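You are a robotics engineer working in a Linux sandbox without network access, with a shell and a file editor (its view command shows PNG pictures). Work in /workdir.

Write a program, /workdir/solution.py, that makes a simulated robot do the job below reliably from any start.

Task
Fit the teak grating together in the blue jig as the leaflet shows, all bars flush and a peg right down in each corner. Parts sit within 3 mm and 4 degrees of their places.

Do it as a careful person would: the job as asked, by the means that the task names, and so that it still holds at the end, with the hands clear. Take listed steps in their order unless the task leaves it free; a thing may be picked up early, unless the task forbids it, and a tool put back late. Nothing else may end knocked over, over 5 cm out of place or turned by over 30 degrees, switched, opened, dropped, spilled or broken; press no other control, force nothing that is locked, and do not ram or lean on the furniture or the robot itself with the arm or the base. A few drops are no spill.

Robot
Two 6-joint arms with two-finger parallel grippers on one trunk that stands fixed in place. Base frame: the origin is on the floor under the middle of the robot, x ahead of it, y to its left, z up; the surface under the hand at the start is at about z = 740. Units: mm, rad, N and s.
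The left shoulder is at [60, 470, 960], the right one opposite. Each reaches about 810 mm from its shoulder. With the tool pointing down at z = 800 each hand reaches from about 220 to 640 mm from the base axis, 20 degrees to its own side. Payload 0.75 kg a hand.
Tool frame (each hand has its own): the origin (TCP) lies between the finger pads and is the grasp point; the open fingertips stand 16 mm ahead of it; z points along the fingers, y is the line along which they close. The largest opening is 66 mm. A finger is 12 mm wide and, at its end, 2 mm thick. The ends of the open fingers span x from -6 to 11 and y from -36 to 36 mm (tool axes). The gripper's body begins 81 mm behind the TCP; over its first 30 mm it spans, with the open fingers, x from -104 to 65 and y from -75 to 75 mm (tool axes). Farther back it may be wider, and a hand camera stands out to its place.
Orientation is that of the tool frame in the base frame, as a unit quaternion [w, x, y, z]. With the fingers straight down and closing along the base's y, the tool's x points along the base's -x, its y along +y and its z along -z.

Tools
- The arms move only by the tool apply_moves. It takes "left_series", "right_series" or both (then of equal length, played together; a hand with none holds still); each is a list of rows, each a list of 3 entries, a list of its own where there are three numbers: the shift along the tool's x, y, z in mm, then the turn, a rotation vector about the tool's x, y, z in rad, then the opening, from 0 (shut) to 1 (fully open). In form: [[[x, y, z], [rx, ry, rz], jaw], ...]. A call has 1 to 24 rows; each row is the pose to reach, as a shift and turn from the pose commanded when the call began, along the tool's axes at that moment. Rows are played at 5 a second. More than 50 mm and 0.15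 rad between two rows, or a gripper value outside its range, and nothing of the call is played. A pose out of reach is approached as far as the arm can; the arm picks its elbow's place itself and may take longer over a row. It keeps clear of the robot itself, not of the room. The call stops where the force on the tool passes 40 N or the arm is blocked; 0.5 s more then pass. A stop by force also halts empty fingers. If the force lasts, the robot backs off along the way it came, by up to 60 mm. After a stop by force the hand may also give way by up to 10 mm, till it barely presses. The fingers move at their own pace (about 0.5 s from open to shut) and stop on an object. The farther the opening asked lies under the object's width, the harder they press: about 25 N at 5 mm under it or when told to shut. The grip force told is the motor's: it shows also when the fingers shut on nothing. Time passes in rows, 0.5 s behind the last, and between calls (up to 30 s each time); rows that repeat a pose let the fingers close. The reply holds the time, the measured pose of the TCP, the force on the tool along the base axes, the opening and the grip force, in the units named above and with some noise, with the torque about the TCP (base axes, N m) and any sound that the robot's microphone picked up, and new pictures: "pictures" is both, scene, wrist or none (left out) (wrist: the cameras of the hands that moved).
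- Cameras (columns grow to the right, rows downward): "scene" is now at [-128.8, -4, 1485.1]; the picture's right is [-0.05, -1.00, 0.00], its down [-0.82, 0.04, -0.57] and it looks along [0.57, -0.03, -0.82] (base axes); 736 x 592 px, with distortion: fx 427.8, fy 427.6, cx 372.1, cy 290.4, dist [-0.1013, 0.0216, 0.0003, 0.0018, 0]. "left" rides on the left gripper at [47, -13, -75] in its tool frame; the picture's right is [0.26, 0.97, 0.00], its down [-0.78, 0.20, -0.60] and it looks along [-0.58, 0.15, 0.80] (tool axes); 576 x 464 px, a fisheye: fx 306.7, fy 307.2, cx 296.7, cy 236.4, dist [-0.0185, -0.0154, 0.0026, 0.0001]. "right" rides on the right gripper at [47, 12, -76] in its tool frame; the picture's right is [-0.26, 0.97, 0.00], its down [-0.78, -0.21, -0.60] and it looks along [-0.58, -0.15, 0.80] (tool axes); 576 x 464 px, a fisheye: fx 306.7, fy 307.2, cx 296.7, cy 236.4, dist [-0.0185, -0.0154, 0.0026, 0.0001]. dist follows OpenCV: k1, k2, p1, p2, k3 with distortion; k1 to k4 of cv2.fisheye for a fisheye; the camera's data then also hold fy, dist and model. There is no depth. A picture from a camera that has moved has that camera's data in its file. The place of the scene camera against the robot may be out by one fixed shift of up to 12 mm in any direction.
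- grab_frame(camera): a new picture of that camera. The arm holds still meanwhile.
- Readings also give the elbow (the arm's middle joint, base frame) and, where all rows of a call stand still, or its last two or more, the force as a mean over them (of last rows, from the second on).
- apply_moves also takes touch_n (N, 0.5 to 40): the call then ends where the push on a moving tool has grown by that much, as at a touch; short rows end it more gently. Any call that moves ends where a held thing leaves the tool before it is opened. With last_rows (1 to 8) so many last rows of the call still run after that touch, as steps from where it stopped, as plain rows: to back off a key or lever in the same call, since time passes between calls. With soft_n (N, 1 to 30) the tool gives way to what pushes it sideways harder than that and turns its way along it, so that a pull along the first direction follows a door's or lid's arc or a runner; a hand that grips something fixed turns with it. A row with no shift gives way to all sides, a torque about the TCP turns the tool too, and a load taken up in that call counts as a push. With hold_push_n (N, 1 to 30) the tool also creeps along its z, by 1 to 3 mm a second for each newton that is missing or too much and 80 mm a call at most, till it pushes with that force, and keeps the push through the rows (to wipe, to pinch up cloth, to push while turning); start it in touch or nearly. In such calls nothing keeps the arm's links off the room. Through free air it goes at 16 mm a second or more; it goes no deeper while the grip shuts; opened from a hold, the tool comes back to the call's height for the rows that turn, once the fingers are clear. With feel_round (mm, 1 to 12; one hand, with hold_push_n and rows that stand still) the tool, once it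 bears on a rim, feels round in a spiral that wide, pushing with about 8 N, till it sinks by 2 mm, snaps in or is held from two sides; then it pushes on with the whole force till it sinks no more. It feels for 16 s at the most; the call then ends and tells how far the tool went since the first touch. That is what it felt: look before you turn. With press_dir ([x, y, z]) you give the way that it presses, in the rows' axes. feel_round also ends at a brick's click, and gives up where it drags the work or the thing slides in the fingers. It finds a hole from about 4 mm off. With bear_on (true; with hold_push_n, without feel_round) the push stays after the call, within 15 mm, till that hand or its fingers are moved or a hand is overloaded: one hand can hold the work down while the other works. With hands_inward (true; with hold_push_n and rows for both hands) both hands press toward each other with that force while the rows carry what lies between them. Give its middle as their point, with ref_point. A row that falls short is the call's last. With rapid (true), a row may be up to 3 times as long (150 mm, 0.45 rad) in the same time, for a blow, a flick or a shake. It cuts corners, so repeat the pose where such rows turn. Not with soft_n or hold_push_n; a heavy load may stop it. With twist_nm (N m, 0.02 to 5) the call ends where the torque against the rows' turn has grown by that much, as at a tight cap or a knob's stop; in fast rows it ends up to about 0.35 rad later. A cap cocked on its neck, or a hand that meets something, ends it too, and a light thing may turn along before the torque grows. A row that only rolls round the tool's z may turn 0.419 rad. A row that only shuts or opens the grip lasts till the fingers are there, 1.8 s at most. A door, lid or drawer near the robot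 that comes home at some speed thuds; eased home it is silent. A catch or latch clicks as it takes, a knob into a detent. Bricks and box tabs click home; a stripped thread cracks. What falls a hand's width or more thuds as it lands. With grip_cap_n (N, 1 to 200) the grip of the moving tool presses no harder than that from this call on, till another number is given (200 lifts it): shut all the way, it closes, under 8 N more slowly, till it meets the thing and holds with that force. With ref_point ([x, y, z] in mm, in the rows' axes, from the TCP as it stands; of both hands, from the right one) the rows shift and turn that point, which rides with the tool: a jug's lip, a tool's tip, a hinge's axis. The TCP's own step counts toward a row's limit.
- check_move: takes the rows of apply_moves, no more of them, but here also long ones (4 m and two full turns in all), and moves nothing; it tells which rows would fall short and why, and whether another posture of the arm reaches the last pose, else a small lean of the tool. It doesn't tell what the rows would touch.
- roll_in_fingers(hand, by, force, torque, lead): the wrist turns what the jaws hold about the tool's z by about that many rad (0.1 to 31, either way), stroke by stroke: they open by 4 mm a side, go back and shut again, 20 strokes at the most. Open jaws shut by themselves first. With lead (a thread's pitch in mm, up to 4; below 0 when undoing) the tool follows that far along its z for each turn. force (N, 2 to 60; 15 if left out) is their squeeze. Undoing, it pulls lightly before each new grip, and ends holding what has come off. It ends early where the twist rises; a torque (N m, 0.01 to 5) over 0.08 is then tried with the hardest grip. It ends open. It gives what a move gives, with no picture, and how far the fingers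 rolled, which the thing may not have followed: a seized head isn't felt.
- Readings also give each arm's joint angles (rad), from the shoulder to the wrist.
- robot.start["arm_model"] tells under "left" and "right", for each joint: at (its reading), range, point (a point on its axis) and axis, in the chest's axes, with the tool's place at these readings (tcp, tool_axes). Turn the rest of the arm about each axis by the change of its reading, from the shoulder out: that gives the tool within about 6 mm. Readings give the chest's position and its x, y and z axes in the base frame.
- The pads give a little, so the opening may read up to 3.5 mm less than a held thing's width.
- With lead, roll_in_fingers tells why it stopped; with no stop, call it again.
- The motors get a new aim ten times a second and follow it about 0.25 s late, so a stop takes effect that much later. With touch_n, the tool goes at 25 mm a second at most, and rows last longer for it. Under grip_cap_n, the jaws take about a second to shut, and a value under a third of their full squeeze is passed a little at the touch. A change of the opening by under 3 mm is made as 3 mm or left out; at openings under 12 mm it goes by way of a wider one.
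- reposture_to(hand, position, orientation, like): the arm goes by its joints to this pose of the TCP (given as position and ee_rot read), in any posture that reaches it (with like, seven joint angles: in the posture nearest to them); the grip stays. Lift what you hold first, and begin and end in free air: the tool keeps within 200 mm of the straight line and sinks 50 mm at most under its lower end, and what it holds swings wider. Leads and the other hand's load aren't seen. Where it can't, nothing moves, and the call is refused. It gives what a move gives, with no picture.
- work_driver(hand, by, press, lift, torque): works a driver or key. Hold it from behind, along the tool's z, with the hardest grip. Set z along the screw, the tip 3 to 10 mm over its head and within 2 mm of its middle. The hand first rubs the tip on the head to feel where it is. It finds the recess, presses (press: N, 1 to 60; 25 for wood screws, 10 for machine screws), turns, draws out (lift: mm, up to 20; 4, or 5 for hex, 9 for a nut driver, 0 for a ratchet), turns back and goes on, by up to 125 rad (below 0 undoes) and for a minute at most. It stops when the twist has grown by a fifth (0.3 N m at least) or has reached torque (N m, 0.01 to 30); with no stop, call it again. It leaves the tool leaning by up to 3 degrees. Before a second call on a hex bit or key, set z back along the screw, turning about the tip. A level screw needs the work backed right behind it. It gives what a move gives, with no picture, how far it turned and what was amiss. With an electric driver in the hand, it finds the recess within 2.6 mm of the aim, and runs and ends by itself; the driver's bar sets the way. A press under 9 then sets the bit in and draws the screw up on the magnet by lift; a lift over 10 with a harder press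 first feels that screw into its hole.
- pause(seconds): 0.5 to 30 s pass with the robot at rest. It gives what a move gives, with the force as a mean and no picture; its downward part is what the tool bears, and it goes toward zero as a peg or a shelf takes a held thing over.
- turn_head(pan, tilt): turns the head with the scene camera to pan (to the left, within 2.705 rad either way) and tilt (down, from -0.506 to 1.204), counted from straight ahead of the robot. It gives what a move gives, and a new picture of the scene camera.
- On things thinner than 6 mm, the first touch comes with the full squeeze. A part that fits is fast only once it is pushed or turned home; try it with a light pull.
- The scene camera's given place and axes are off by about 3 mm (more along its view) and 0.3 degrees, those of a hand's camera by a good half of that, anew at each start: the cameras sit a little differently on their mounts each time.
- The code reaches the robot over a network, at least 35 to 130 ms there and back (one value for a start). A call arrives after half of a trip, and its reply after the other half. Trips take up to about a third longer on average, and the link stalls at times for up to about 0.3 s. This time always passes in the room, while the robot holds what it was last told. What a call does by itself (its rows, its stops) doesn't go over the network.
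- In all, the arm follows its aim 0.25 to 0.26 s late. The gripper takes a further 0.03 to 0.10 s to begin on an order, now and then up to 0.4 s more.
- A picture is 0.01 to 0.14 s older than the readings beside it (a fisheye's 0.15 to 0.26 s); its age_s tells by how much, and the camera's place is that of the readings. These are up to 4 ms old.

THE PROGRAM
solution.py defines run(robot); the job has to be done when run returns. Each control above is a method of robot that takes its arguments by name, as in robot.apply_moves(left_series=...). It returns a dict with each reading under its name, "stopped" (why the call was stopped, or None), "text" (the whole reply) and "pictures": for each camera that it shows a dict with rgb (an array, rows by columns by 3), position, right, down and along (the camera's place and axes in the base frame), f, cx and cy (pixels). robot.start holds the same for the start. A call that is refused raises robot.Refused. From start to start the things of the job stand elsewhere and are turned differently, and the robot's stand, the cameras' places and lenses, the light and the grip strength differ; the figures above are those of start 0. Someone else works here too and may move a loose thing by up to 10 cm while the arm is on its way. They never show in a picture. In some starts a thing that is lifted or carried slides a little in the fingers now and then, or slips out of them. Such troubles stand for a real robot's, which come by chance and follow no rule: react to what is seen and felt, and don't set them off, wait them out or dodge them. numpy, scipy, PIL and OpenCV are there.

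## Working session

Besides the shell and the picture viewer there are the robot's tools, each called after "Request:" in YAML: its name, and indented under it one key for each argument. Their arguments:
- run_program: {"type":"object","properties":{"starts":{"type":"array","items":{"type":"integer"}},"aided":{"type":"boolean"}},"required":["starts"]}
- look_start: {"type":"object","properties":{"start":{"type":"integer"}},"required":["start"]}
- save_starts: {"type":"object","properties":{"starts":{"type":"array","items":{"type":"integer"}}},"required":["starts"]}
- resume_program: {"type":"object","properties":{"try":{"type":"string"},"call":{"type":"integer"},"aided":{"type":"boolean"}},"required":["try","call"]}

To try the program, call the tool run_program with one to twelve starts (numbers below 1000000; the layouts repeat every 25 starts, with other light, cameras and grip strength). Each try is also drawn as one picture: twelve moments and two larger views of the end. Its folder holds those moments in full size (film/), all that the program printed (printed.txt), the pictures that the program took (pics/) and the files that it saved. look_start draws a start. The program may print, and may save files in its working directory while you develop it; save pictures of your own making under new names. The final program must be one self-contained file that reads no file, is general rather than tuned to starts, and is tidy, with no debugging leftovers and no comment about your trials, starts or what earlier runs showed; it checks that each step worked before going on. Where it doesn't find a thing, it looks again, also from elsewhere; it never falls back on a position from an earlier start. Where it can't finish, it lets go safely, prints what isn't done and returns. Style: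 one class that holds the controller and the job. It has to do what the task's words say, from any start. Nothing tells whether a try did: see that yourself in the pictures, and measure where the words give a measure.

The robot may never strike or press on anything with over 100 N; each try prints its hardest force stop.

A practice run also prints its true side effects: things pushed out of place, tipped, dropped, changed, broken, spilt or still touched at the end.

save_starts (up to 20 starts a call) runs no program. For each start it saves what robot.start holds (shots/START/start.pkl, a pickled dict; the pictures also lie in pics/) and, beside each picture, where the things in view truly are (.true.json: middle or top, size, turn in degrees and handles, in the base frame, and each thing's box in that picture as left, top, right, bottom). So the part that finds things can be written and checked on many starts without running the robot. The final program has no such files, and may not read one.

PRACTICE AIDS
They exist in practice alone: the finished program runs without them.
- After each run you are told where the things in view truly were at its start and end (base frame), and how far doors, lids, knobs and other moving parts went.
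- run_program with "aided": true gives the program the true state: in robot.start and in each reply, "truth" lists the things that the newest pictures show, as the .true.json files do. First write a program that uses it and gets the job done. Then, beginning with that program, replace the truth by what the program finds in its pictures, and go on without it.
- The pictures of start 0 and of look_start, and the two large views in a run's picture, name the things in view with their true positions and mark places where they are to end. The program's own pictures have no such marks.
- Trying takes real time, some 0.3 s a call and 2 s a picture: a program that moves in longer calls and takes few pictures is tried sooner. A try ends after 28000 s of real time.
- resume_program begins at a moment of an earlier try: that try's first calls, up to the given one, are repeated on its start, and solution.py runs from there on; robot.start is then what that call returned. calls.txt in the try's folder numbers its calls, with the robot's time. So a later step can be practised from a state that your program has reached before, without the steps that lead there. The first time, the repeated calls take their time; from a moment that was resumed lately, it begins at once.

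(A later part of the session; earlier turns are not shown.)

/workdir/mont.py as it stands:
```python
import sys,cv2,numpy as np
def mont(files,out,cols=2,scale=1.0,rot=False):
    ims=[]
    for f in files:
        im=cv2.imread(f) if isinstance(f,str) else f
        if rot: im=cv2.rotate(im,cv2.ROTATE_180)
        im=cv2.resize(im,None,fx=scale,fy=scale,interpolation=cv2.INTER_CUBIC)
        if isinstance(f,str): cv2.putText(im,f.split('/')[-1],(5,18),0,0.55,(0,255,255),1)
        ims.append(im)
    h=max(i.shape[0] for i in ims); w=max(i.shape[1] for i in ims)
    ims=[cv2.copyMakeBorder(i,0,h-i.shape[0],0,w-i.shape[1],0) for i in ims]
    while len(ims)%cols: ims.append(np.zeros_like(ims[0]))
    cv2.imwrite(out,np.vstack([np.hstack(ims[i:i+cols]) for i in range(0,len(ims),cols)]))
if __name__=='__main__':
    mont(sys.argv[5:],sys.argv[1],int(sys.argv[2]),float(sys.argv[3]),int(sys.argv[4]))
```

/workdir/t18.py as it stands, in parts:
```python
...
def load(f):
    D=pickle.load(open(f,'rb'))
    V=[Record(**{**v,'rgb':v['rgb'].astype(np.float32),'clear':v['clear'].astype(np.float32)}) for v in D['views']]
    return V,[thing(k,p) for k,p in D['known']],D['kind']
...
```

View /workdir/v/m1.jpg

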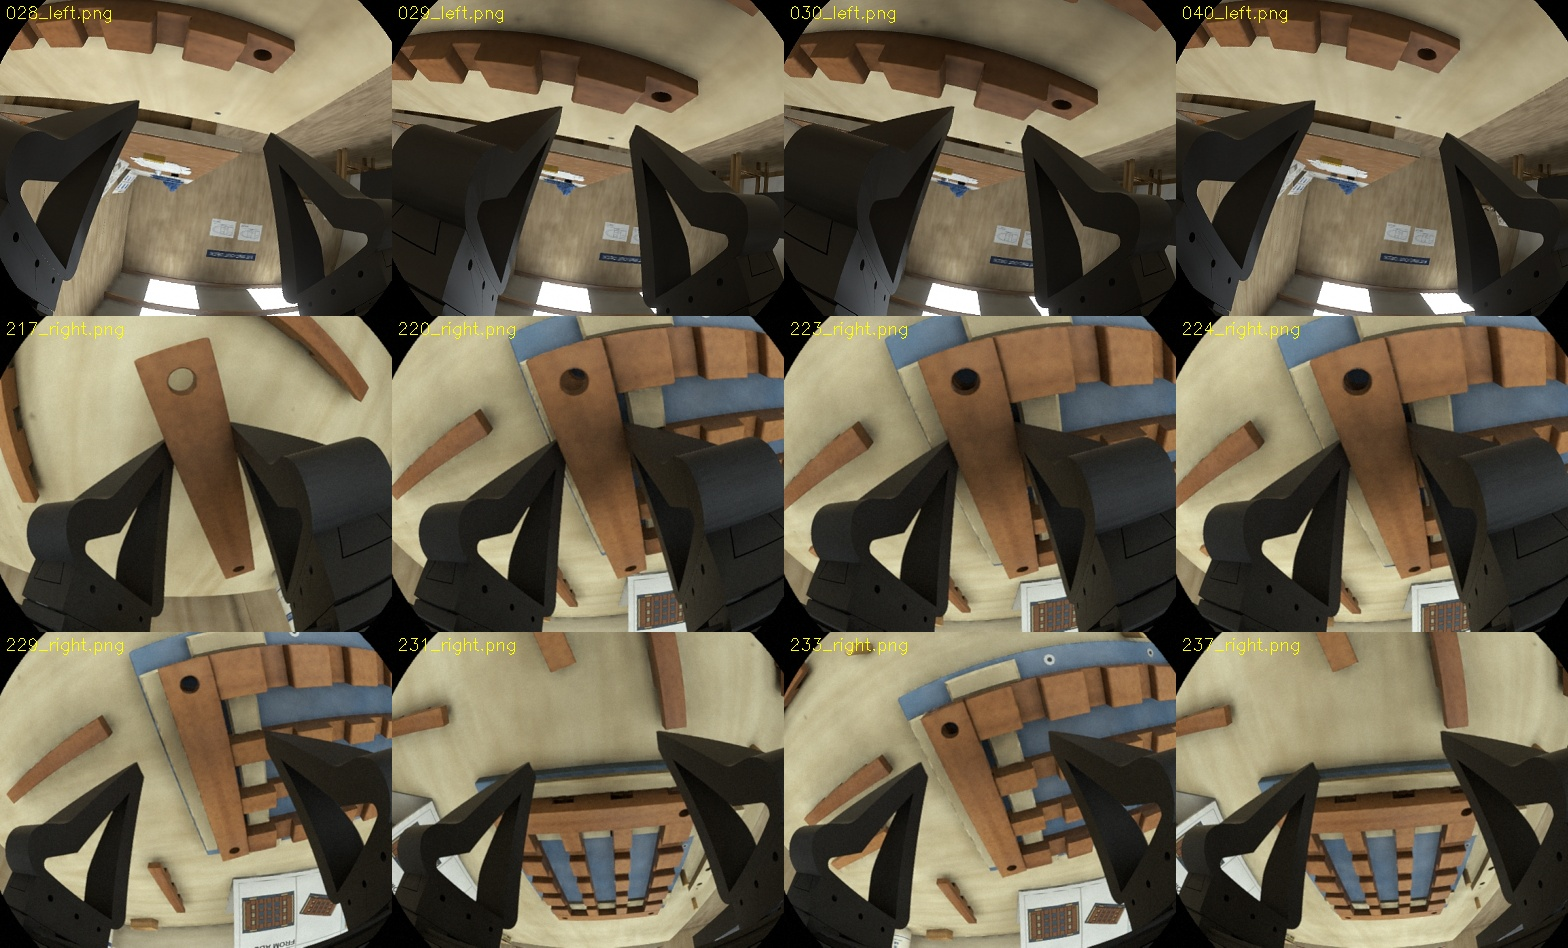

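Request:
run_program:
  starts: [7300,7301,7302,7303,7304,7305,7306,7307,7308,7309,7310,7311]

```text
start 7300: the program ran to its end; ended at 1199 s after 448 calls; force stops 0; side effects: none; picture: runs/039_start7300/film.png
truly, at the start (base frame, mm): long frame rail middle [544.0, 458.0, 750.0], turned 178.0 degrees; long bearer middle [620.0, 349.0, 750.0], turned 20.0 degrees; long bearer middle [367.0, 254.0, 750.0], turned 80.0 degrees; long frame rail middle [566.0, 219.0, 750.0], turned 5.0 degrees; short frame rail middle [406.0, -381.0, 750.0], turned -91.0 degrees; cross slat middle [330.0, -278.0, 750.0], turned -89.0 degrees; cross slat middle [462.0, -420.0, 750.0], turned -93.0 degrees; cross slat middle [514.0, -415.0, 750.0], turned -90.0 degrees; cross slat middle [752.0, -430.0, 750.0], turned -46.0 degrees; short frame rail middle [573.0, -386.0, 750.0], turned -85.0 degrees; oak peg middle [348.0, 15.0, 755.0], turned -90.0 degrees; oak peg middle [381.0, -53.0, 755.0], turned -30.0 degrees; oak peg middle [326.0, -124.0, 755.0], turned 51.0 degrees; oak peg middle [486.0, -279.0, 755.0], turned 47.0 degrees
truly, at the end (base frame, mm): long frame rail middle [596.0, -60.0, 762.0], turned 90.0 degrees; long bearer middle [490.0, -60.0, 762.0], turned -90.0 degrees; long bearer middle [540.0, -60.0, 762.0], turned 90.0 degrees; long frame rail middle [434.0, -60.0, 762.0], turned -90.0 degrees; short frame rail middle [514.0, 71.0, 762.0], turned 0.0 degrees; cross slat middle [515.0, -85.0, 762.0], turned 0.0 degrees; cross slat middle [515.0, -35.0, 762.0], turned -180.0 degrees; cross slat middle [515.0, 15.0, 762.0], turned 180.0 degrees; cross slat middle [515.0, -135.0, 762.0], turned 0.0 degrees; short frame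 rail middle [514.0, -191.0, 762.0], turned -180.0 degrees; oak peg middle [596.0, -191.0, 767.0], turned -121.0 degrees; oak peg middle [434.0, 71.0, 767.0], turned -29.0 degrees; oak peg middle [596.0, 71.0, 767.0], turned 95.0 degrees; oak peg middle [433.0, -191.0, 767.0], turned 45.0 degrees
Part 5: it slipped out of the fingers
The grating is together.

start 7301: the program ran to its end; ended at 1232 s after 451 calls; force stops 0; side effects: none; picture: runs/039_start7301/film.png
truly, at the start (base frame, mm): long frame rail middle [448.0, 233.0, 750.0], turned 1.0 degrees; long bearer middle [495.0, 97.0, 750.0], turned 4.0 degrees; long bearer middle [525.0, 356.0, 750.0], turned 32.0 degrees; long frame rail middle [445.0, 177.0, 750.0], turned -2.0 degrees; short frame rail middle [379.0, -463.0, 750.0], turned -96.0 degrees; cross slat middle [277.0, -472.0, 750.0], turned -80.0 degrees; cross slat middle [464.0, -442.0, 750.0], turned 75.0 degrees; cross slat middle [626.0, -448.0, 750.0], turned -88.0 degrees; cross slat middle [577.0, -469.0, 750.0], turned 85.0 degrees; short frame rail middle [685.0, -346.0, 750.0], turned 97.0 degrees; oak peg middle [283.0, 28.0, 755.0], turned 175.0 degrees; oak peg middle [334.0, -57.0, 745.0], turned -90.0 degrees; oak peg middle [258.0, -52.0, 755.0], turned 150.0 degrees; oak peg middle [324.0, -239.0, 755.0], turned -44.0 degrees
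truly, at the end (base frame, mm): long frame rail middle [546.0, -110.0, 762.0], turned -90.0 degrees; long bearer middle [490.0, -110.0, 762.0], turned -90.0 degrees; long bearer middle [440.0, -110.0, 762.0], turned -90.0 degrees; long frame rail middle [384.0, -110.0, 762.0], turned -90.0 degrees; short frame rail middle [464.0, 21.0, 762.0], turned -180.0 degrees; cross slat middle [465.0, -185.0, 762.0], turned -180.0 degrees; cross slat middle [465.0, -35.0, 762.0], turned 0.0 degrees; cross slat middle [465.0, -135.0, 762.0], turned 0.0 degrees; cross slat middle [465.0, -85.0, 762.0], turned 0.0 degrees; short frame rail middle [464.0, -241.0, 762.0], turned 0.0 degrees; oak peg middle [546.0, -241.0, 767.0], turned 143.0 degrees; oak peg middle [383.0, -241.0, 767.0], turned -151.0 degrees; oak peg middle [383.0, 20.0, 767.0], turned -84.0 degrees
Part 1: the fingers did not shut on it
The grating is together.

start 7302: the program ran to its end; ended at 1388 s after 513 calls; force stops 0; side effects: none; picture: runs/039_start7302/film.png
truly, at the start (base frame, mm): long frame rail middle [584.0, 338.0, 750.0], turned -5.0 degrees; long bearer middle [527.0, 207.0, 750.0], turned -5.0 degrees; long bearer middle [581.0, 469.0, 750.0], turned -13.0 degrees; long frame rail middle [550.0, 280.0, 750.0], turned 0.0 degrees; short frame rail middle [438.0, -300.0, 750.0], turned -89.0 degrees; cross slat middle [377.0, -147.0, 750.0], turned 94.0 degrees; cross slat middle [520.0, -304.0, 750.0], turned 84.0 degrees; cross slat middle [375.0, -439.0, 750.0], turned 88.0 degrees; cross slat middle [718.0, -204.0, 750.0], turned 105.0 degrees; short frame rail middle [602.0, -357.0, 750.0], turned -102.0 degrees; oak peg middle [434.0, 115.0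, 755.0], turned -166.0 degrees; oak peg middle [371.0, -4.0, 755.0], turned -138.0 degrees; oak peg middle [430.0, -117.0, 755.0], turned -39.0 degrees; oak peg middle [415.0, -174.0, 755.0], turned -52.0 degrees
truly, at the end (base frame, mm): long frame rail middle [646.0, -10.0, 762.0], turned -90.0 degrees; long bearer middle [540.0, -10.0, 762.0], turned -90.0 degrees; long bearer middle [590.0, -10.0, 762.0], turned -90.0 degrees; long frame rail middle [484.0, -10.0, 762.0], turned 90.0 degrees; short frame rail middle [564.0, -141.0, 762.0], turned -180.0 degrees; cross slat middle [565.0, 65.0, 762.0], turned 180.0 degrees; cross slat middle [565.0, 15.0, 762.0], turned 0.0 degrees; cross slat middle [565.0, -35.0, 762.0], turned 0.0 degrees; cross slat middle [564.0, -85.0, 762.0], turned 0.0 degrees; short frame rail middle [564.0, 121.0, 762.0], turned 0.0 degrees; oak peg middle [483.0, 122.0, 767.0], turned -163.0 degrees; oak peg middle [646.0, 121.0, 767.0], turned -79.0 degrees; oak peg middle [645.0, -141.0, 767.0], turned -11.0 degrees; oak peg middle [483.0, -141.0, 767.0], turned -53.0 degrees
Part 2: it is not where it was
Part 10: no grip could take it, so it was slid aside
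Part 10: no grip could take it, so it was slid aside
The grating is together.

start 7303: the program ran to its end; ended at 1136 s after 428 calls; force stops 0; side effects: none; picture: runs/039_start7303/film.png
truly, at the start (base frame, mm): long frame rail middle [457.0, 453.0, 750.0], turned 1.0 degrees; long bearer middle [546.0, 146.0, 750.0], turned -1.0 degrees; long bearer middle [511.0, 350.0, 750.0], turned 5.0 degrees; long frame rail middle [566.0, 265.0, 750.0], turned -174.0 degrees; short frame rail middle [389.0, -354.0, 750.0], turned -87.0 degrees; cross slat middle [314.0, -240.0, 750.0], turned 87.0 degrees; cross slat middle [460.0, -419.0, 750.0], turned -100.0 degrees; cross slat middle [573.0, -408.0, 750.0], turned -76.0 degrees; cross slat middle [569.0, -267.0, 750.0], turned 177.0 degrees; short frame rail middle [709.0, -373.0, 750.0], turned -91.0 degrees; oak peg middle [359.0, 120.0, 755.0], turned -103.0 degrees; oak peg middle [331.0, 118.0, 755.0], turned -148.0 degrees; oak peg middle [306.0, -83.0, 755.0], turned 89.0 degrees; oak peg middle [384.0, -128.0, 755.0], turned 78.0 degrees
truly, at the end (base frame, mm): long frame rail middle [434.0, -60.0, 762.0], turned -90.0 degrees; long bearer middle [540.0, -60.0, 762.0], turned -90.0 degrees; long bearer middle [490.0, -60.0, 762.0], turned -90.0 degrees; long frame rail middle [596.0, -60.0, 762.0], turned 90.0 degrees; short frame rail middle [515.0, 71.0, 762.0], turned 0.0 degrees; cross slat middle [515.0, -135.0, 762.0], turned -180.0 degrees; cross slat middle [515.0, -85.0, 762.0], turned -180.0 degrees; cross slat middle [515.0, 15.0, 762.0], turned 0.0 degrees; cross slat middle [515.0, -35.0, 762.0], turned -180.0 degrees; short frame rail middle [515.0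, -191.0, 762.0], turned -180.0 degrees; oak peg middle [433.0, -192.0, 767.0], turned -74.0 degrees; oak peg middle [434.0, 71.0, 767.0], turned -103.0 degrees; oak peg middle [596.0, -191.0, 767.0], turned 63.0 degrees
Part 2: it is not where it was
The grating is together.

start 7304: the program ran to its end; ended at 1457 s after 577 calls; force stops 0; side effects: none; picture: runs/039_start7304/film.png
truly, at the start (base frame, mm): long frame rail middle [681.0, 466.0, 750.0], turned 162.0 degrees; long bearer middle [549.0, 215.0, 750.0], turned -1.0 degrees; long bearer middle [591.0, 176.0, 750.0], turned 178.0 degrees; long frame rail middle [510.0, 276.0, 750.0], turned -4.0 degrees; short frame rail middle [452.0, -360.0, 750.0], turned -88.0 degrees; cross slat middle [401.0, -241.0, 750.0], turned -88.0 degrees; cross slat middle [522.0, -313.0, 750.0], turned -85.0 degrees; cross slat middle [743.0, -321.0, 750.0], turned -87.0 degrees; cross slat middle [641.0, -387.0, 750.0], turned -98.0 degrees; short frame rail middle [579.0, -415.0, 750.0], turned -85.0 degrees; oak peg middle [372.0, 129.0, 755.0], turned -129.0 degrees; oak peg middle [444.0, 9.0, 755.0], turned 6.0 degrees; oak peg middle [358.0, 43.0, 755.0], turned -168.0 degrees; oak peg middle [369.0, -15.0, 755.0], turned 159.0 degrees
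truly, at the end (base frame, mm): long frame rail middle [646.0, -10.0, 762.0], turned 90.0 degrees; long bearer middle [540.0, -10.0, 762.0], turned -90.0 degrees; long bearer middle [590.0, -10.0, 762.0], turned 90.0 degrees; long frame rail middle [484.0, -10.0, 762.0], turned -90.0 degrees; short frame rail middle [564.0, -141.0, 762.0], turned -180.0 degrees; cross slat middle [565.0, 65.0, 762.0], turned 0.0 degrees; cross slat middle [565.0, 15.0, 762.0], turned -180.0 degrees; cross slat middle [565.0, -85.0, 762.0], turned -180.0 degrees; cross slat middle [565.0, -35.0, 762.0], turned -180.0 degrees; short frame rail middle [564.0, 121.0, 762.0], turned 180.0 degrees; oak peg middle [645.0, -141.0, 767.0], turned -169.0 degrees; oak peg middle [646.0, 121.0, 767.0], turned -1.0 degrees; oak peg middle [483.0, 121.0, 767.0], turned -179.0 degrees
Part 5: it sits badly in the hand
Part 10: no grip could take it, so it was slid aside
The grating is together.

start 7305: the program ran to its end; ended at 1097 s after 422 calls; force stops 0; side effects: none; picture: runs/039_start7305/film.png
truly, at the start (base frame, mm): long frame rail middle [506.0, 384.0, 750.0], turned 0.0 degrees; long bearer middle [568.0, 249.0, 750.0], turned -169.0 degrees; long bearer middle [554.0, 474.0, 750.0], turned -19.0 degrees; long frame rail middle [499.0, 327.0, 750.0], turned 0.0 degrees; short frame rail middle [398.0, -297.0, 750.0], turned -93.0 degrees; cross slat middle [343.0, -243.0, 750.0], turned -95.0 degrees; cross slat middle [457.0, -261.0, 750.0], turned -90.0 degrees; cross slat middle [555.0, -371.0, 750.0], turned -73.0 degrees; cross slat middle [580.0, -228.0, 750.0], turned 8.0 degrees; short frame rail middle [654.0, -391.0, 750.0], turned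 -81.0 degrees; oak peg middle [358.0, 149.0, 755.0], turned 42.0 degrees; oak peg middle [328.0, 78.0, 755.0], turned 13.0 degrees; oak peg middle [304.0, 127.0, 755.0], turned 162.0 degrees; oak peg middle [375.0, -33.0, 755.0], turned 128.0 degrees
truly, at the end (base frame, mm): long frame rail middle [434.0, 40.0, 762.0], turned -90.0 degrees; long bearer middle [540.0, 40.0, 762.0], turned 90.0 degrees; long bearer middle [490.0, 40.0, 762.0], turned -90.0 degrees; long frame rail middle [596.0, 40.0, 762.0], turned 90.0 degrees; short frame rail middle [515.0, 171.0, 762.0], turned 0.0 degrees; cross slat middle [515.0, 65.0, 762.0], turned 0.0 degrees; cross slat middle [515.0, 15.0, 762.0], turned 180.0 degrees; cross slat middle [515.0, -35.0, 762.0], turned 0.0 degrees; cross slat middle [515.0, 115.0, 762.0], turned 180.0 degrees; short frame rail middle [515.0, -91.0, 762.0], turned 180.0 degrees; oak peg middle [434.0, -91.0, 767.0], turned 81.0 degrees; oak peg middle [596.0, 171.0, 767.0], turned 41.0 degrees; oak peg middle [595.0, -91.0, 767.0], turned 127.0 degrees; oak peg middle [434.0, 171.0, 767.0], turned 144.0 degrees
The grating is together.

start 7306: the program ran to its end; ended at 1107 s after 436 calls; force stops 0; side effects: none; picture: runs/039_start7306/film.png
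truly, at the start (base frame, mm): long frame rail middle [457.0, 444.0, 750.0], turned 0.0 degrees; long bearer middle [503.0, 305.0, 750.0], turned 5.0 degrees; long bearer middle [519.0, 540.0, 750.0], turned -11.0 degrees; long frame rail middle [470.0, 371.0, 750.0], turned -2.0 degrees; short frame rail middle [360.0, -343.0, 750.0], turned -130.0 degrees; cross slat middle [260.0, -81.0, 750.0], turned -88.0 degrees; cross slat middle [533.0, -215.0, 750.0], turned -95.0 degrees; cross slat middle [480.0, -251.0, 750.0], turned -95.0 degrees; cross slat middle [592.0, -259.0, 750.0], turned -101.0 degrees; short frame rail middle [667.0, -315.0, 750.0], turned -93.0 degrees; oak peg middle [318.0, 260.0, 755.0], turned 162.0 degrees; oak peg middle [268.0, 222.0, 755.0], turned -133.0 degrees; oak peg middle [317.0, 73.0, 755.0], turned 11.0 degrees; oak peg middle [343.0, 18.0, 755.0], turned -15.0 degrees
truly, at the end (base frame, mm): long frame rail middle [384.0, 90.0, 762.0], turned -90.0 degrees; long bearer middle [440.0, 90.0, 762.0], turned -90.0 degrees; long bearer middle [490.0, 90.0, 762.0], turned -90.0 degrees; long frame rail middle [546.0, 90.0, 762.0], turned -90.0 degrees; short frame rail middle [464.0, 221.0, 762.0], turned 180.0 degrees; cross slat middle [465.0, 165.0, 762.0], turned 0.0 degrees; cross slat middle [465.0, 115.0, 762.0], turned 0.0 degrees; cross slat middle [465.0, 15.0, 762.0], turned 180.0 degrees; cross slat middle [465.0, 65.0, 762.0], turned 180.0 degrees; short frame rail middle [464.0, -41.0, 762.0], turned 180.0 degrees; oak peg middle [383.0, 221.0, 767.0], turned -154.0 degrees; oak peg middle [383.0, -40.0, 767.0], turned -57.0 degrees; oak peg middle [546.0, -41.0, 767.0], turned -4.0 degrees; oak peg middle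 [546.0, 220.0, 767.0], turned 16.0 degrees
The grating is together.

start 7307: the program ran to its end; ended at 1217 s after 479 calls; force stops 0; side effects: none; picture: runs/039_start7307/film.png
truly, at the start (base frame, mm): long frame rail middle [526.0, 340.0, 750.0], turned -2.0 degrees; long bearer middle [597.0, 202.0, 750.0], turned 1.0 degrees; long bearer middle [593.0, 446.0, 750.0], turned 176.0 degrees; long frame rail middle [657.0, 264.0, 750.0], turned 0.0 degrees; short frame rail middle [451.0, -298.0, 750.0], turned -92.0 degrees; cross slat middle [374.0, -237.0, 750.0], turned -107.0 degrees; cross slat middle [507.0, -366.0, 750.0], turned -95.0 degrees; cross slat middle [562.0, -309.0, 750.0], turned -88.0 degrees; cross slat middle [700.0, -292.0, 750.0], turned -77.0 degrees; short frame rail middle [611.0, -377.0, 750.0], turned -88.0 degrees; oak peg middle [423.0, 216.0, 755.0], turned -3.0 degrees; oak peg middle [444.0, 72.0, 755.0], turned 119.0 degrees; oak peg middle [374.0, -13.0, 755.0], turned 148.0 degrees; oak peg middle [350.0, -89.0, 755.0], turned 93.0 degrees
truly, at the end (base frame, mm): long frame rail middle [646.0, -10.0, 762.0], turned -90.0 degrees; long bearer middle [540.0, -10.0, 762.0], turned -90.0 degrees; long bearer middle [590.0, -10.0, 762.0], turned 90.0 degrees; long frame rail middle [484.0, -10.0, 762.0], turned -90.0 degrees; short frame rail middle [565.0, 121.0, 762.0], turned 0.0 degrees; cross slat middle [565.0, 65.0, 762.0], turned 0.0 degrees; cross slat middle [565.0, -35.0, 762.0], turned -180.0 degrees; cross slat middle [565.0, 15.0, 762.0], turned -180.0 degrees; cross slat middle [565.0, -85.0, 762.0], turned 180.0 degrees; short frame rail middle [564.0, -141.0,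 762.0], turned 180.0 degrees; oak peg middle [484.0, 121.0, 767.0], turned -5.0 degrees; oak peg middle [645.0, -141.0, 767.0], turned 164.0 degrees; oak peg middle [645.0, 121.0, 767.0], turned 138.0 degrees
The grating is together.

start 7308: the program ran to its end; ended at 2154 s after 606 calls; force stops 0; side effects: grating cross on the floor; picture: runs/039_start7308/film.png
truly, at the start (base frame, mm): long frame rail middle [505.0, 439.0, 750.0], turned 0.0 degrees; long bearer middle [574.0, 297.0, 750.0], turned -6.0 degrees; long bearer middle [497.0, 518.0, 750.0], turned -177.0 degrees; long frame rail middle [560.0, 384.0, 750.0], turned -1.0 degrees; short frame rail middle [466.0, -255.0, 750.0], turned -89.0 degrees; cross slat middle [397.0, -168.0, 750.0], turned 88.0 degrees; cross slat middle [508.0, -230.0, 750.0], turned -90.0 degrees; cross slat middle [570.0, -289.0, 750.0], turned -88.0 degrees; cross slat middle [735.0, -257.0, 750.0], turned 89.0 degrees; short frame rail middle [642.0, -207.0, 750.0], turned -107.0 degrees; oak peg middle [425.0, 185.0, 755.0], turned -155.0 degrees; oak peg middle [349.0, 181.0, 755.0], turned -148.0 degrees; oak peg middle [338.0, 96.0, 755.0], turned 95.0 degrees; oak peg middle [364.0, -27.0, 755.0], turned 131.0 degrees
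truly, at the end (base frame, mm): long frame rail middle [646.0, 90.0, 762.0], turned 90.0 degrees; long bearer middle [590.0, 90.0, 762.0], turned -90.0 degrees; long bearer middle [540.0, 90.0, 762.0], turned 90.0 degrees; long frame rail middle [484.0, 90.0, 762.0], turned -90.0 degrees; short frame rail middle [183.0, -284.0, 15.0], turned 33.0 degrees; cross slat middle [397.0, -168.0, 750.0], turned 88.0 degrees; cross slat middle [510.0, -230.0, 750.0], turned -92.0 degrees; cross slat middle [570.0, -289.0, 750.0], turned -88.0 degrees; cross slat middle [735.0, -257.0, 750.0], turned 89.0 degrees; short frame rail middle [566.0, 221.0, 762.0], turned 0.0 degrees; oak peg middle [425.0, 185.0, 755.0], turned -155.0 degrees; oak peg middle [349.0, 181.0, 755.0], turned -148.0 degrees; oak peg middle [338.0, 96.0, 755.0], turned 95.0 degrees; oak peg middle [364.0, -27.0, 755.0], turned 131.0 degrees
Part 1: it would not go down
Part 6: it slipped out of the fingers
Part 6: it does not lie as it was put
Part 6: it is not where it was
Part 6: it is not where it was
Part 6: it is not where it was
short frame rail: out of reach
Not fitted: short frame rail, cross slat, cross slat, cross slat, cross slat, peg, peg, peg, peg

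start 7309: the program ran to its end; ended at 1181 s after 473 calls; force stops 0; side effects: none; picture: runs/039_start7309/film.png
truly, at the start (base frame, mm): long frame rail middle [499.0, 414.0, 750.0], turned 0.0 degrees; long bearer middle [457.0, 251.0, 750.0], turned -4.0 degrees; long bearer middle [522.0, 554.0, 750.0], turned -150.0 degrees; long frame rail middle [455.0, 330.0, 750.0], turned 0.0 degrees; short frame rail middle [401.0, -268.0, 750.0], turned -94.0 degrees; cross slat middle [323.0, -282.0, 750.0], turned -97.0 degrees; cross slat middle [452.0, -294.0, 750.0], turned -93.0 degrees; cross slat middle [495.0, -246.0, 750.0], turned 88.0 degrees; cross slat middle [692.0, -337.0, 750.0], turned 107.0 degrees; short frame rail middle [588.0, -243.0, 750.0], turned -77.0 degrees; oak peg middle [303.0, 183.0, 755.0], turned -48.0 degrees; oak peg middle [307.0, 148.0, 755.0], turned 71.0 degrees; oak peg middle [310.0, 10.0, 755.0], turned -42.0 degrees; oak peg middle [309.0, 39.0, 755.0], turned -140.0 degrees
truly, at the end (base frame, mm): long frame rail middle [434.0, 40.0, 762.0], turned -90.0 degrees; long bearer middle [490.0, 40.0, 762.0], turned -90.0 degrees; long bearer middle [540.0, 40.0, 762.0], turned 90.0 degrees; long frame rail middle [596.0, 40.0, 762.0], turned 90.0 degrees; short frame rail middle [515.0, 171.0, 762.0], turned 0.0 degrees; cross slat middle [515.0, 15.0, 762.0], turned 0.0 degrees; cross slat middle [515.0, 65.0, 762.0], turned 0.0 degrees; cross slat middle [515.0, 115.0, 762.0], turned 180.0 degrees; cross slat middle [515.0, -35.0, 762.0], turned -180.0 degrees; short frame rail middle [514.0, -91.0, 762.0], turned 180.0 degrees; oak peg middle [433.0, -90.0, 767.0], turned -119.0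 degrees; oak peg middle [596.0, -91.0, 767.0], turned 21.0 degrees; oak peg middle [434.0, 171.0, 767.0], turned -11.0 degrees; oak peg middle [595.0, 171.0, 767.0], turned -103.0 degrees
The grating is together.

start 7310: the program ran to its end; ended at 1355 s after 489 calls; force stops 0; side effects: none; picture: runs/039_start7310/film.png
truly, at the start (base frame, mm): long frame rail middle [421.0, 243.0, 750.0], turned 3.0 degrees; long bearer middle [503.0, 105.0, 750.0], turned -4.0 degrees; long bearer middle [494.0, 323.0, 750.0], turned -12.0 degrees; long frame rail middle [459.0, 177.0, 750.0], turned 1.0 degrees; short frame rail middle [353.0, -532.0, 750.0], turned -87.0 degrees; cross slat middle [286.0, -445.0, 750.0], turned -90.0 degrees; cross slat middle [454.0, -490.0, 750.0], turned 88.0 degrees; cross slat middle [432.0, -342.0, 750.0], turned -167.0 degrees; cross slat middle [704.0, -355.0, 750.0], turned 19.0 degrees; short frame rail middle [583.0, -474.0, 750.0], turned 20.0 degrees; oak peg middle [266.0, -9.0, 755.0], turned 108.0 degrees; oak peg middle [271.0, -70.0, 755.0], turned 41.0 degrees; oak peg middle [321.0, -80.0, 755.0], turned 22.0 degrees; oak peg middle [327.0, -176.0, 745.0], turned -90.0 degrees
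truly, at the end (base frame, mm): long frame rail middle [384.0, -110.0, 762.0], turned 90.0 degrees; long bearer middle [490.0, -110.0, 762.0], turned -90.0 degrees; long bearer middle [440.0, -110.0, 762.0], turned -90.0 degrees; long frame rail middle [546.0, -110.0, 762.0], turned -90.0 degrees; short frame rail middle [465.0, -241.0, 762.0], turned 180.0 degrees; cross slat middle [465.0, -185.0, 762.0], turned 0.0 degrees; cross slat middle [465.0, -135.0, 762.0], turned 180.0 degrees; cross slat middle [465.0, -35.0, 762.0], turned 180.0 degrees; cross slat middle [465.0, -85.0, 762.0], turned 0.0 degrees; short frame rail middle [465.0, 21.0, 762.0], turned 0.0 degrees; oak peg middle [384.0, 21.0, 767.0], turned 122.0 degrees; oak peg middle [546.0, -241.0, 767.0], turned -11.0 degrees; oak peg middle [384.0, -240.0, 767.0], turned 103.0 degrees
Part 14: it does not lie as it was put
The grating is together.

start 7311: the program ran to its end; ended at 1159 s after 453 calls; force stops 0; side effects: none; picture: runs/039_start7311/film.png
truly, at the start (base frame, mm): long frame rail middle [529.0, 426.0, 750.0], turned 3.0 degrees; long bearer middle [470.0, 147.0, 750.0], turned -175.0 degrees; long bearer middle [514.0, 314.0, 750.0], turned -25.0 degrees; long frame rail middle [457.0, 205.0, 750.0], turned 0.0 degrees; short frame rail middle [361.0, -374.0, 750.0], turned -98.0 degrees; cross slat middle [299.0, -352.0, 750.0], turned -91.0 degrees; cross slat middle [429.0, -367.0, 750.0], turned -93.0 degrees; cross slat middle [513.0, -496.0, 750.0], turned -76.0 degrees; cross slat middle [724.0, -441.0, 750.0], turned -85.0 degrees; short frame rail middle [591.0, -339.0, 750.0], turned -89.0 degrees; oak peg middle [368.0, 12.0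, 755.0], turned 133.0 degrees; oak peg middle [296.0, -103.0, 755.0], turned -49.0 degrees; oak peg middle [391.0, -124.0, 755.0], turned 44.0 degrees; oak peg middle [328.0, -228.0, 755.0], turned 87.0 degrees
truly, at the end (base frame, mm): long frame rail middle [596.0, -60.0, 762.0], turned -90.0 degrees; long bearer middle [540.0, -60.0, 762.0], turned 90.0 degrees; long bearer middle [490.0, -60.0, 762.0], turned -90.0 degrees; long frame rail middle [434.0, -60.0, 762.0], turned 90.0 degrees; short frame rail middle [515.0, -191.0, 762.0], turned 0.0 degrees; cross slat middle [515.0, -85.0, 762.0], turned 0.0 degrees; cross slat middle [515.0, -35.0, 762.0], turned 180.0 degrees; cross slat middle [515.0, 15.0, 762.0], turned 0.0 degrees; cross slat middle [515.0, -135.0, 762.0], turned 0.0 degrees; short frame rail middle [514.0, 71.0, 762.0], turned 0.0 degrees; oak peg middle [596.0, -191.0, 767.0], turned 101.0 degrees; oak peg middle [434.0, 71.0, 767.0], turned -26.0 degrees; oak peg middle [596.0, 72.0, 767.0], turned 57.0 degrees
The grating is together.
```

```bash
cd /workdir && cp solution.py final_039.py && rm -rf src_039.bak && cp -r src src_039.bak && cat runs/039_start7308/printed.txt && ls runs/039_start7308/pics/*.png | xargs -n1 basename | tr '\n' ' ' | sed 's/.png//g; s/_left/L/g; s/_right/R/g; s/_scene/S/g'
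```

```text
Part 1: it would not go down
Part 6: it slipped out of the fingers
Part 6: it does not lie as it was put
Part 6: it is not where it was
Part 6: it is not where it was
Part 6: it is not where it was
short frame rail: out of reach
Not fitted: short frame rail, cross slat, cross slat, cross slat, cross slat, peg, peg, peg, peg
000L 000R 000S 006S 007L 009L 010L 012L 014L 019R 020R 022R 023R 025R 031L 032L 033L 037L 040L 041L 042L 044L 045L 047L 050L 051L 052L 054L 055L 056L 057L 060L 061L 063L 064L 066L 067L 068L 069L 071L 073L 075L 076L 078L 079L 080L 081L 082L 084L 085L 087L 089L 091L 092L 093L 094L 096L 098L 100L 101L 102L 104L 105L 106L 108L 109L 112L 113L 114L 115L 116L 119L 120L 122L 123L 124L 125L 127L 128L 129L 131L 132L 134L 136L 137L 138L 139L 140L 141L 142L 145L 147L 148L 149L 150L 151L 153L 155L 159L 161S 163L 166L 167L 168L 169L 171L 172L 176L 177L 178L 179L 181L 182L 183L 184L 186L 187L 191L 192L 195L 196L 197L 198L 199L 204L 205L 206L 207L 208L 209L 210L 212L 213L 214L 216L 220L 222L 225L 226L 228R 230L 232L 233L 236L 237L 238L 239L 240L 242L 243L 248L 250L 252L 253L 255L 256L 257L 262L 263L 264L 265L 266L 267L 270L 271L 275L 277L 279L 280L 281L 283L 284L 285L 288L 289L 290L 291L 292L 293L 294L 295L 296L 297L 299L 301L 305L 307L 309L 310L 311L 312L 317L 318L 319L 320L 321L 322L 323L 324L 326L 327L 331L 333L 336L 337L 338L 339L 342L 343L 344L 345L 346L 347L 348L 351L 352L 356L 358L 360L 361L 363R 364R 366R 367R 371R 372R 373R 374R 375R 376R 377R 379R 383R 384R 387R 390L 391L 392L 395L 396L 397L 398L 399L 400L 401L 403L 404L 409L 410L 412L 415R 416R 417R 418R 419R 422R 428R 430S 431R 433R 434R 435R 437L 439R 441R 442R 443R 447R 448R 449R 450R 452R 457R 458R 460R 462S 463R 465R 466R 467R 468R 470R 471R 472R 473R 476R 477R 478R 479R 481R 482R 483R 486R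 488R 489R 490R 491R 493R 494R 495R 498R 500R 501R 502R 503R 505R 506R 507R 509R 511R 512R 513R 514R 516R 517R 518R 521L 523L 524L 525L 526L 528L 529L 530L 532R 535R 536R 537R 540L 542L 543L 544L 546R 549R 550R 551R 552R 554R 555R 556R 558L 560L 561L 563L 564L 566L 567L 568L 569L 571L 572L 573L 574L 577L 578L 579L 580L 582L 583L 584L 585L 587L 588L 589L 590L 593L 594L 595L 596L 598L 599L 600L 601L 603L 604L 605L 608L 610L 611L 612L 613L 615R 617L 619S 620L 622L 623L 624L 625L 627L 628L 629L 630L 632R 634L 637S 638L 640L 641L 642L 643L 645L 646L 647L 648L 650R 654L 656S 657L 659L 660L 661L 662L 664L 665L 666L 667L 669R 
```

View /workdir/runs/039_start7308/film.png

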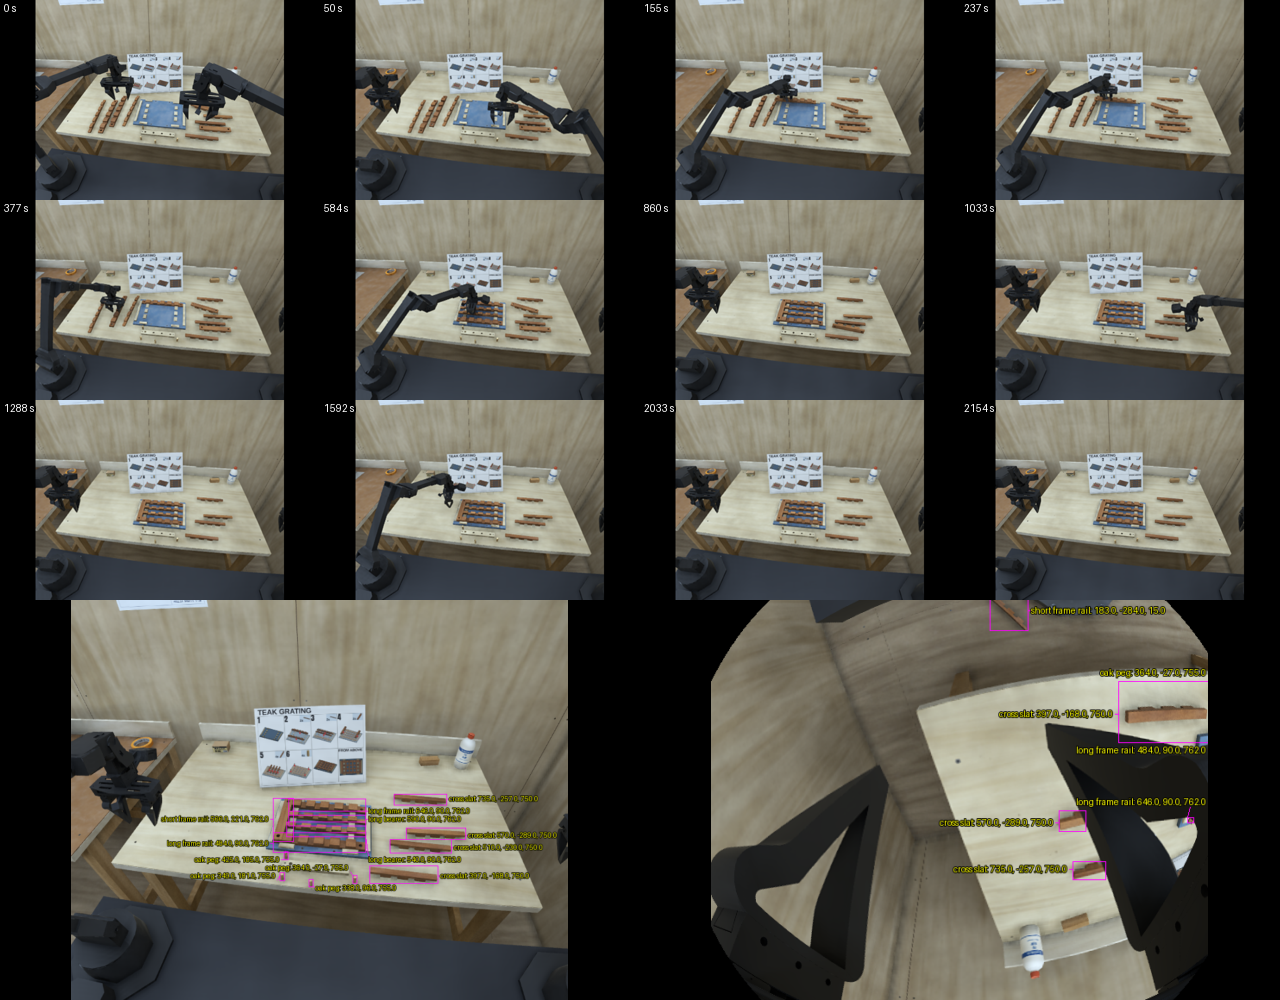

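```bash
cd /workdir && P=runs/039_start7308/pics; python mont.py v/m1.jpg 4 0.68 0 $P/419_right.png $P/422_right.png $P/428_right.png $P/431_right.png $P/433_right.png $P/439_right.png $P/441_right.png $P/443_right.png $P/447_right.png $P/448_right.png $P/449_right.png $P/450_right.png $P/452_right.png $P/457_right.png $P/458_right.png $P/460_right.png; for n in 422 428 439 443 447 448 449 450 452 457 458 460; do python -c "
import json;d=json.load(open('$P/${n}_right.json'));print($n,d['position'],d['along'])"; done
```

```text
422 [458.0, -381.3, 852.3] [0.1333, 0.8874, -0.4413]
428 [460.2, -291.2, 919.0] [0.456, 0.7437, -0.4889]
439 [353.9, -115.6, 951.2] [0.6166, 0.4318, -0.6583]
443 [445.2, -313.0, 865.3] [0.2257, 0.6098, -0.7598]
447 [442.3, -314.5, 883.2] [0.2034, 0.5976, -0.7755]
448 [376.4, -344.1, 856.3] [-0.3818, 0.7018, -0.6014]
449 [376.7, -343.2, 843.9] [-0.3679, 0.7054, -0.6058]
450 [376.4, -343.5, 836.0] [-0.3698, 0.7048, -0.6053]
452 [374.7, -344.4, 828.9] [-0.3826, 0.7019, -0.6007]
457 [407.1, -352.0, 870.4] [-0.3882, 0.696, -0.604]
458 [315.6, -363.5, 899.7] [0.1268, 0.5886, -0.7984]
460 [238.8, -191.8, 903.8] [0.4918, -0.279, -0.8248]
```

View /workdir/v/m1.jpg

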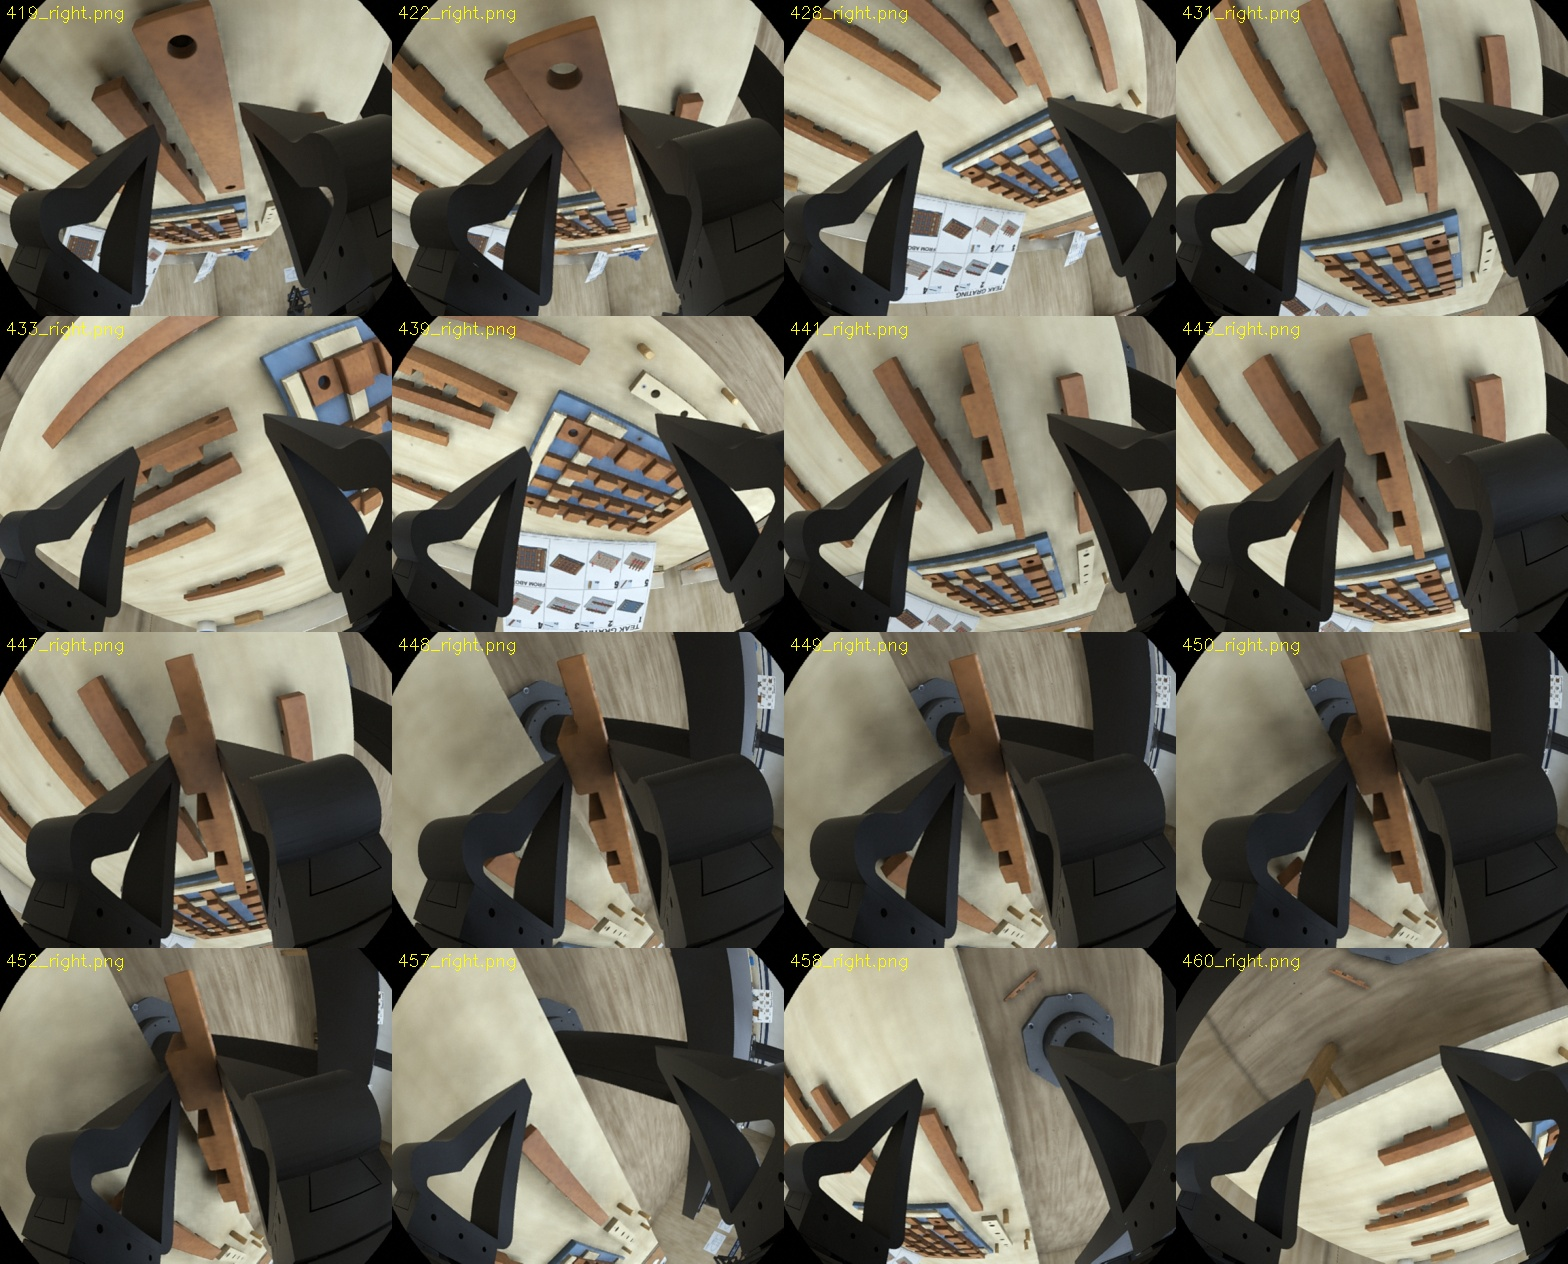

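```bash
cd /workdir && P=runs/039_start7308/pics; python mont.py v/m1.jpg 4 0.68 0 $P/031_left.png $P/037_left.png $P/040_left.png $P/041_left.png $P/045_left.png $P/050_left.png $P/057_left.png $P/066_left.png $P/082_left.png $P/102_left.png $P/125_left.png $P/145_left.png $P/147_left.png $P/155_left.png $P/159_left.png $P/163_left.png; cat devrun.py; cat devlib.py | head -60
```

```text
MAXT=8
class Dev(GratingJob):
    n=0; stops=0; troubles=0; calls=0; phase=''; cur=None; ms=[]; nr=0; legs=0; seats=0; events=[]
    def read(s,reply):
        s.calls+=1; super().read(reply)
        if reply['stopped']:
            s.stops+='left the tool' not in reply['stopped']
            log('   !!STOP',reply['stopped'][:70],reply['time_s'],'call',s.calls-1)
        if s.stops>5: raise SystemExit
    def look(s,arm,*a,**k):
        c0=s.tool(arm); g0=arm.held and arm.grip; v=super().look(arm,*a,**k); s.n+=1; name=f'l{s.n:03d}'
        overlay(v,s.scene(),[i for i in s.scene() if np.linalg.norm(i.pose[:3,3]-v.pose[:3,3])<380],name)
        p=s.cur.part if s.cur else None
        log('     ',name,f"t{s.reply['time_s']:.0f}",'cam',tw(difference(s.tool(arm),c0)),f'jig {s.jig.met}/{s.jig.in_sight}',p and f'part {p.met}/{p.in_sight}',tw(to_twist(inverse(TIP)@arm.grip@inverse(g0)@TIP)) if arm.held else '')
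        return v
    def aim(s,arm,goal,points,height,tol,*a):
        s.ms=[]; super().aim(arm,goal,points,height,tol,*a); s.miss(arm,goal,points)
        log('      aim',tol,np.array(s.ms),'h',round((carry(s.tool(arm),points)-carry(goal,points))[:,2].mean(),1))
    def miss(s,*a):
        m=super().miss(*a); s.ms.append(m); return m
    def seat(s,*a):
        s.seats+=1; return super().seat(*a)
    def take(s,plan):
        s.legs+=1; s.cur=plan; h=inverse(plan.hold.face)@plan.hold.pose@TIP; w=s.approach(plan.arm,plan.hold,plan.part,plan.part.pose,plan.hold.leans)
        log('TAKE',len(s.fitted),plan.part.kind,plan.part.pose[:3,3],'roll',roll_of(plan.part),plan.arm.name,'final' if plan.final else 'STAGE' if plan.release is plan.rest else 'TIP','cost',round(plan.cost,1),'at',h[:3,3],'pitch',round(np.arctan2(h[0,2]+h[1,2],-h[2,2]),2),'w',plan.hold.width,'lean',round((plan.part.pose@w.tool)[2,1],2),'call',s.calls-1,f"t{s.reply['time_s']:.0f}")
        super().take(plan); log('  took opening',plan.arm.opening,tw(to_twist(inverse(TIP)@plan.arm.grip@plan.hold.pose@TIP)))
    def bring(s,*a):
        try: super().bring(*a)
        except RuntimeError as e:
            log('TROUBLE',e,'at',s.cur.part.pose[:3,3],'call',s.calls-1); s.troubles+=1
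            if s.troubles>MAXT: raise SystemExit
            raise
    def truth(s,kind,point):
        T=[t for t in s.reply.get('truth',[]) if kind.split()[-1] in t['name'] and np.linalg.norm(np.array(t['centre'][:2])-point[:2])<200 and not any(np.linalg.norm(f.pose[:3,3]-t['centre'])<16 for f in s.fitted)]
        return [(t['centre'],t['yaw'],t['tilt']) for t in T]
    def look_round(s,arm,point,angles):
        if len(angles)<=2: return super().look_round(arm,point,angles)
        s.nr+=1; s.sr+=1
        if s.sr>5: raise SystemExit
        V=super().look_round(arm,point,angles); log('ROUND',s.nr,np.array(point),s.truth(s.skind,np.array(point)))
        pickle.dump(dict(views=[{**vars(v),'rgb':v.rgb.astype(np.uint8),'clear':v.clear.astype(np.float16)} for v in V],known=[(i.kind,i.pose) for i in s.scene()],kind=s.skind),open(f'round{s.nr}.pkl','wb')); return V
    def search(s,kind,place):
        s.skind=kind; s.sr=0; log('SEARCH',kind,s.last_seen.get(kind,np.eye(4))[:3,3],'missing',s.missing(kind)); F=super().search(kind,place)
        log('FOUND',[(p.pose[:3,3].round(),p.pose[2,:3].round(2),f'{p.met}/{p.in_sight}') for p in F]); return F
    def inspect(s):
        F=list(s.fitted); super().inspect(); log('INSPECT',' '.join(f'{p.met}/{p.in_sight}' for p in F))
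    def drag(s,plan,part):
        s.cur=Record(part=part); log('DRAG',part.kind,part.pose[:3,3],plan.arm.name,plan.step,'pitch',round(np.arccos(-plan.pose[2,2]),2),'cost',round(plan.cost,1),'call',s.calls-1); super().drag(plan,part)
    def land(s,arm,place,depth,offsets):
        if offsets is not SEAT_OFFSETS[0]: log('SHOW')
        return super().land(arm,place,depth,offsets)
    def note(s,tag,a,place,part=None):
        pose=s.tool(a)@a.grip if a.held else part.pose; e=ends((a.held or part).kind); o=unit((place[:3,3]-shoulder(a.side))*[1,1,0]); B=np.array([o,[-o[1],o[0],0],[0,0,1]])
        log('   ',tag,((carry(pose,e)-carry(place,e))@B.T).ravel(),'F',(B@s.reply[a.name+'_force']).round(),*([f'{part.met}/{part.in_sight} dist {distance_from(part,place):.1f}'] if part else []))
def run(robot):
    J=Dev(robot)
    try: J.run()
    except SystemExit: print('gave up')
    finally: print('legs',J.legs,'seats',J.seats,'troubles',J.troubles,'fitted',len(J.fitted))
import pickle
np.set_printoptions(linewidth=200,suppress=True,precision=1)
LOG=open('log.txt','w')
def log(*a): print(*a,file=LOG,flush=True)
def tw(t): return np.r_[t[:3],np.degrees(t[3:])]
def overlay(view,scene,items,name=None):
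    im=cv2.resize(view.rgb[...,::-1].astype(np.uint8),None,fx=1.5,fy=1.5,interpolation=cv2.INTER_CUBIC)
    for it in items:
        c=outline(view,scene,it,4)
        if c is None: continue
        seek_edges(c,3); off=((c.seen-c.pixel)*c.normal).sum(1)
        for u,o,k in zip(c.pixel,off,c.found):
            cv2.circle(im,tuple((((u+.5)*1.5-.5)*16).astype(int).tolist()),16,(0,255,0) if k and abs(o)<.8 else (0,255,255) if k else (0,0,255),-1,cv2.LINE_AA,4)
    im=cv2.rotate(im,cv2.ROTATE_180) if view.fisheye else im
    if name: cv2.putText(im,name,(5,20),0,.7,(0,255,255),2); cv2.imwrite(name+'.jpg',im)
    return im
```

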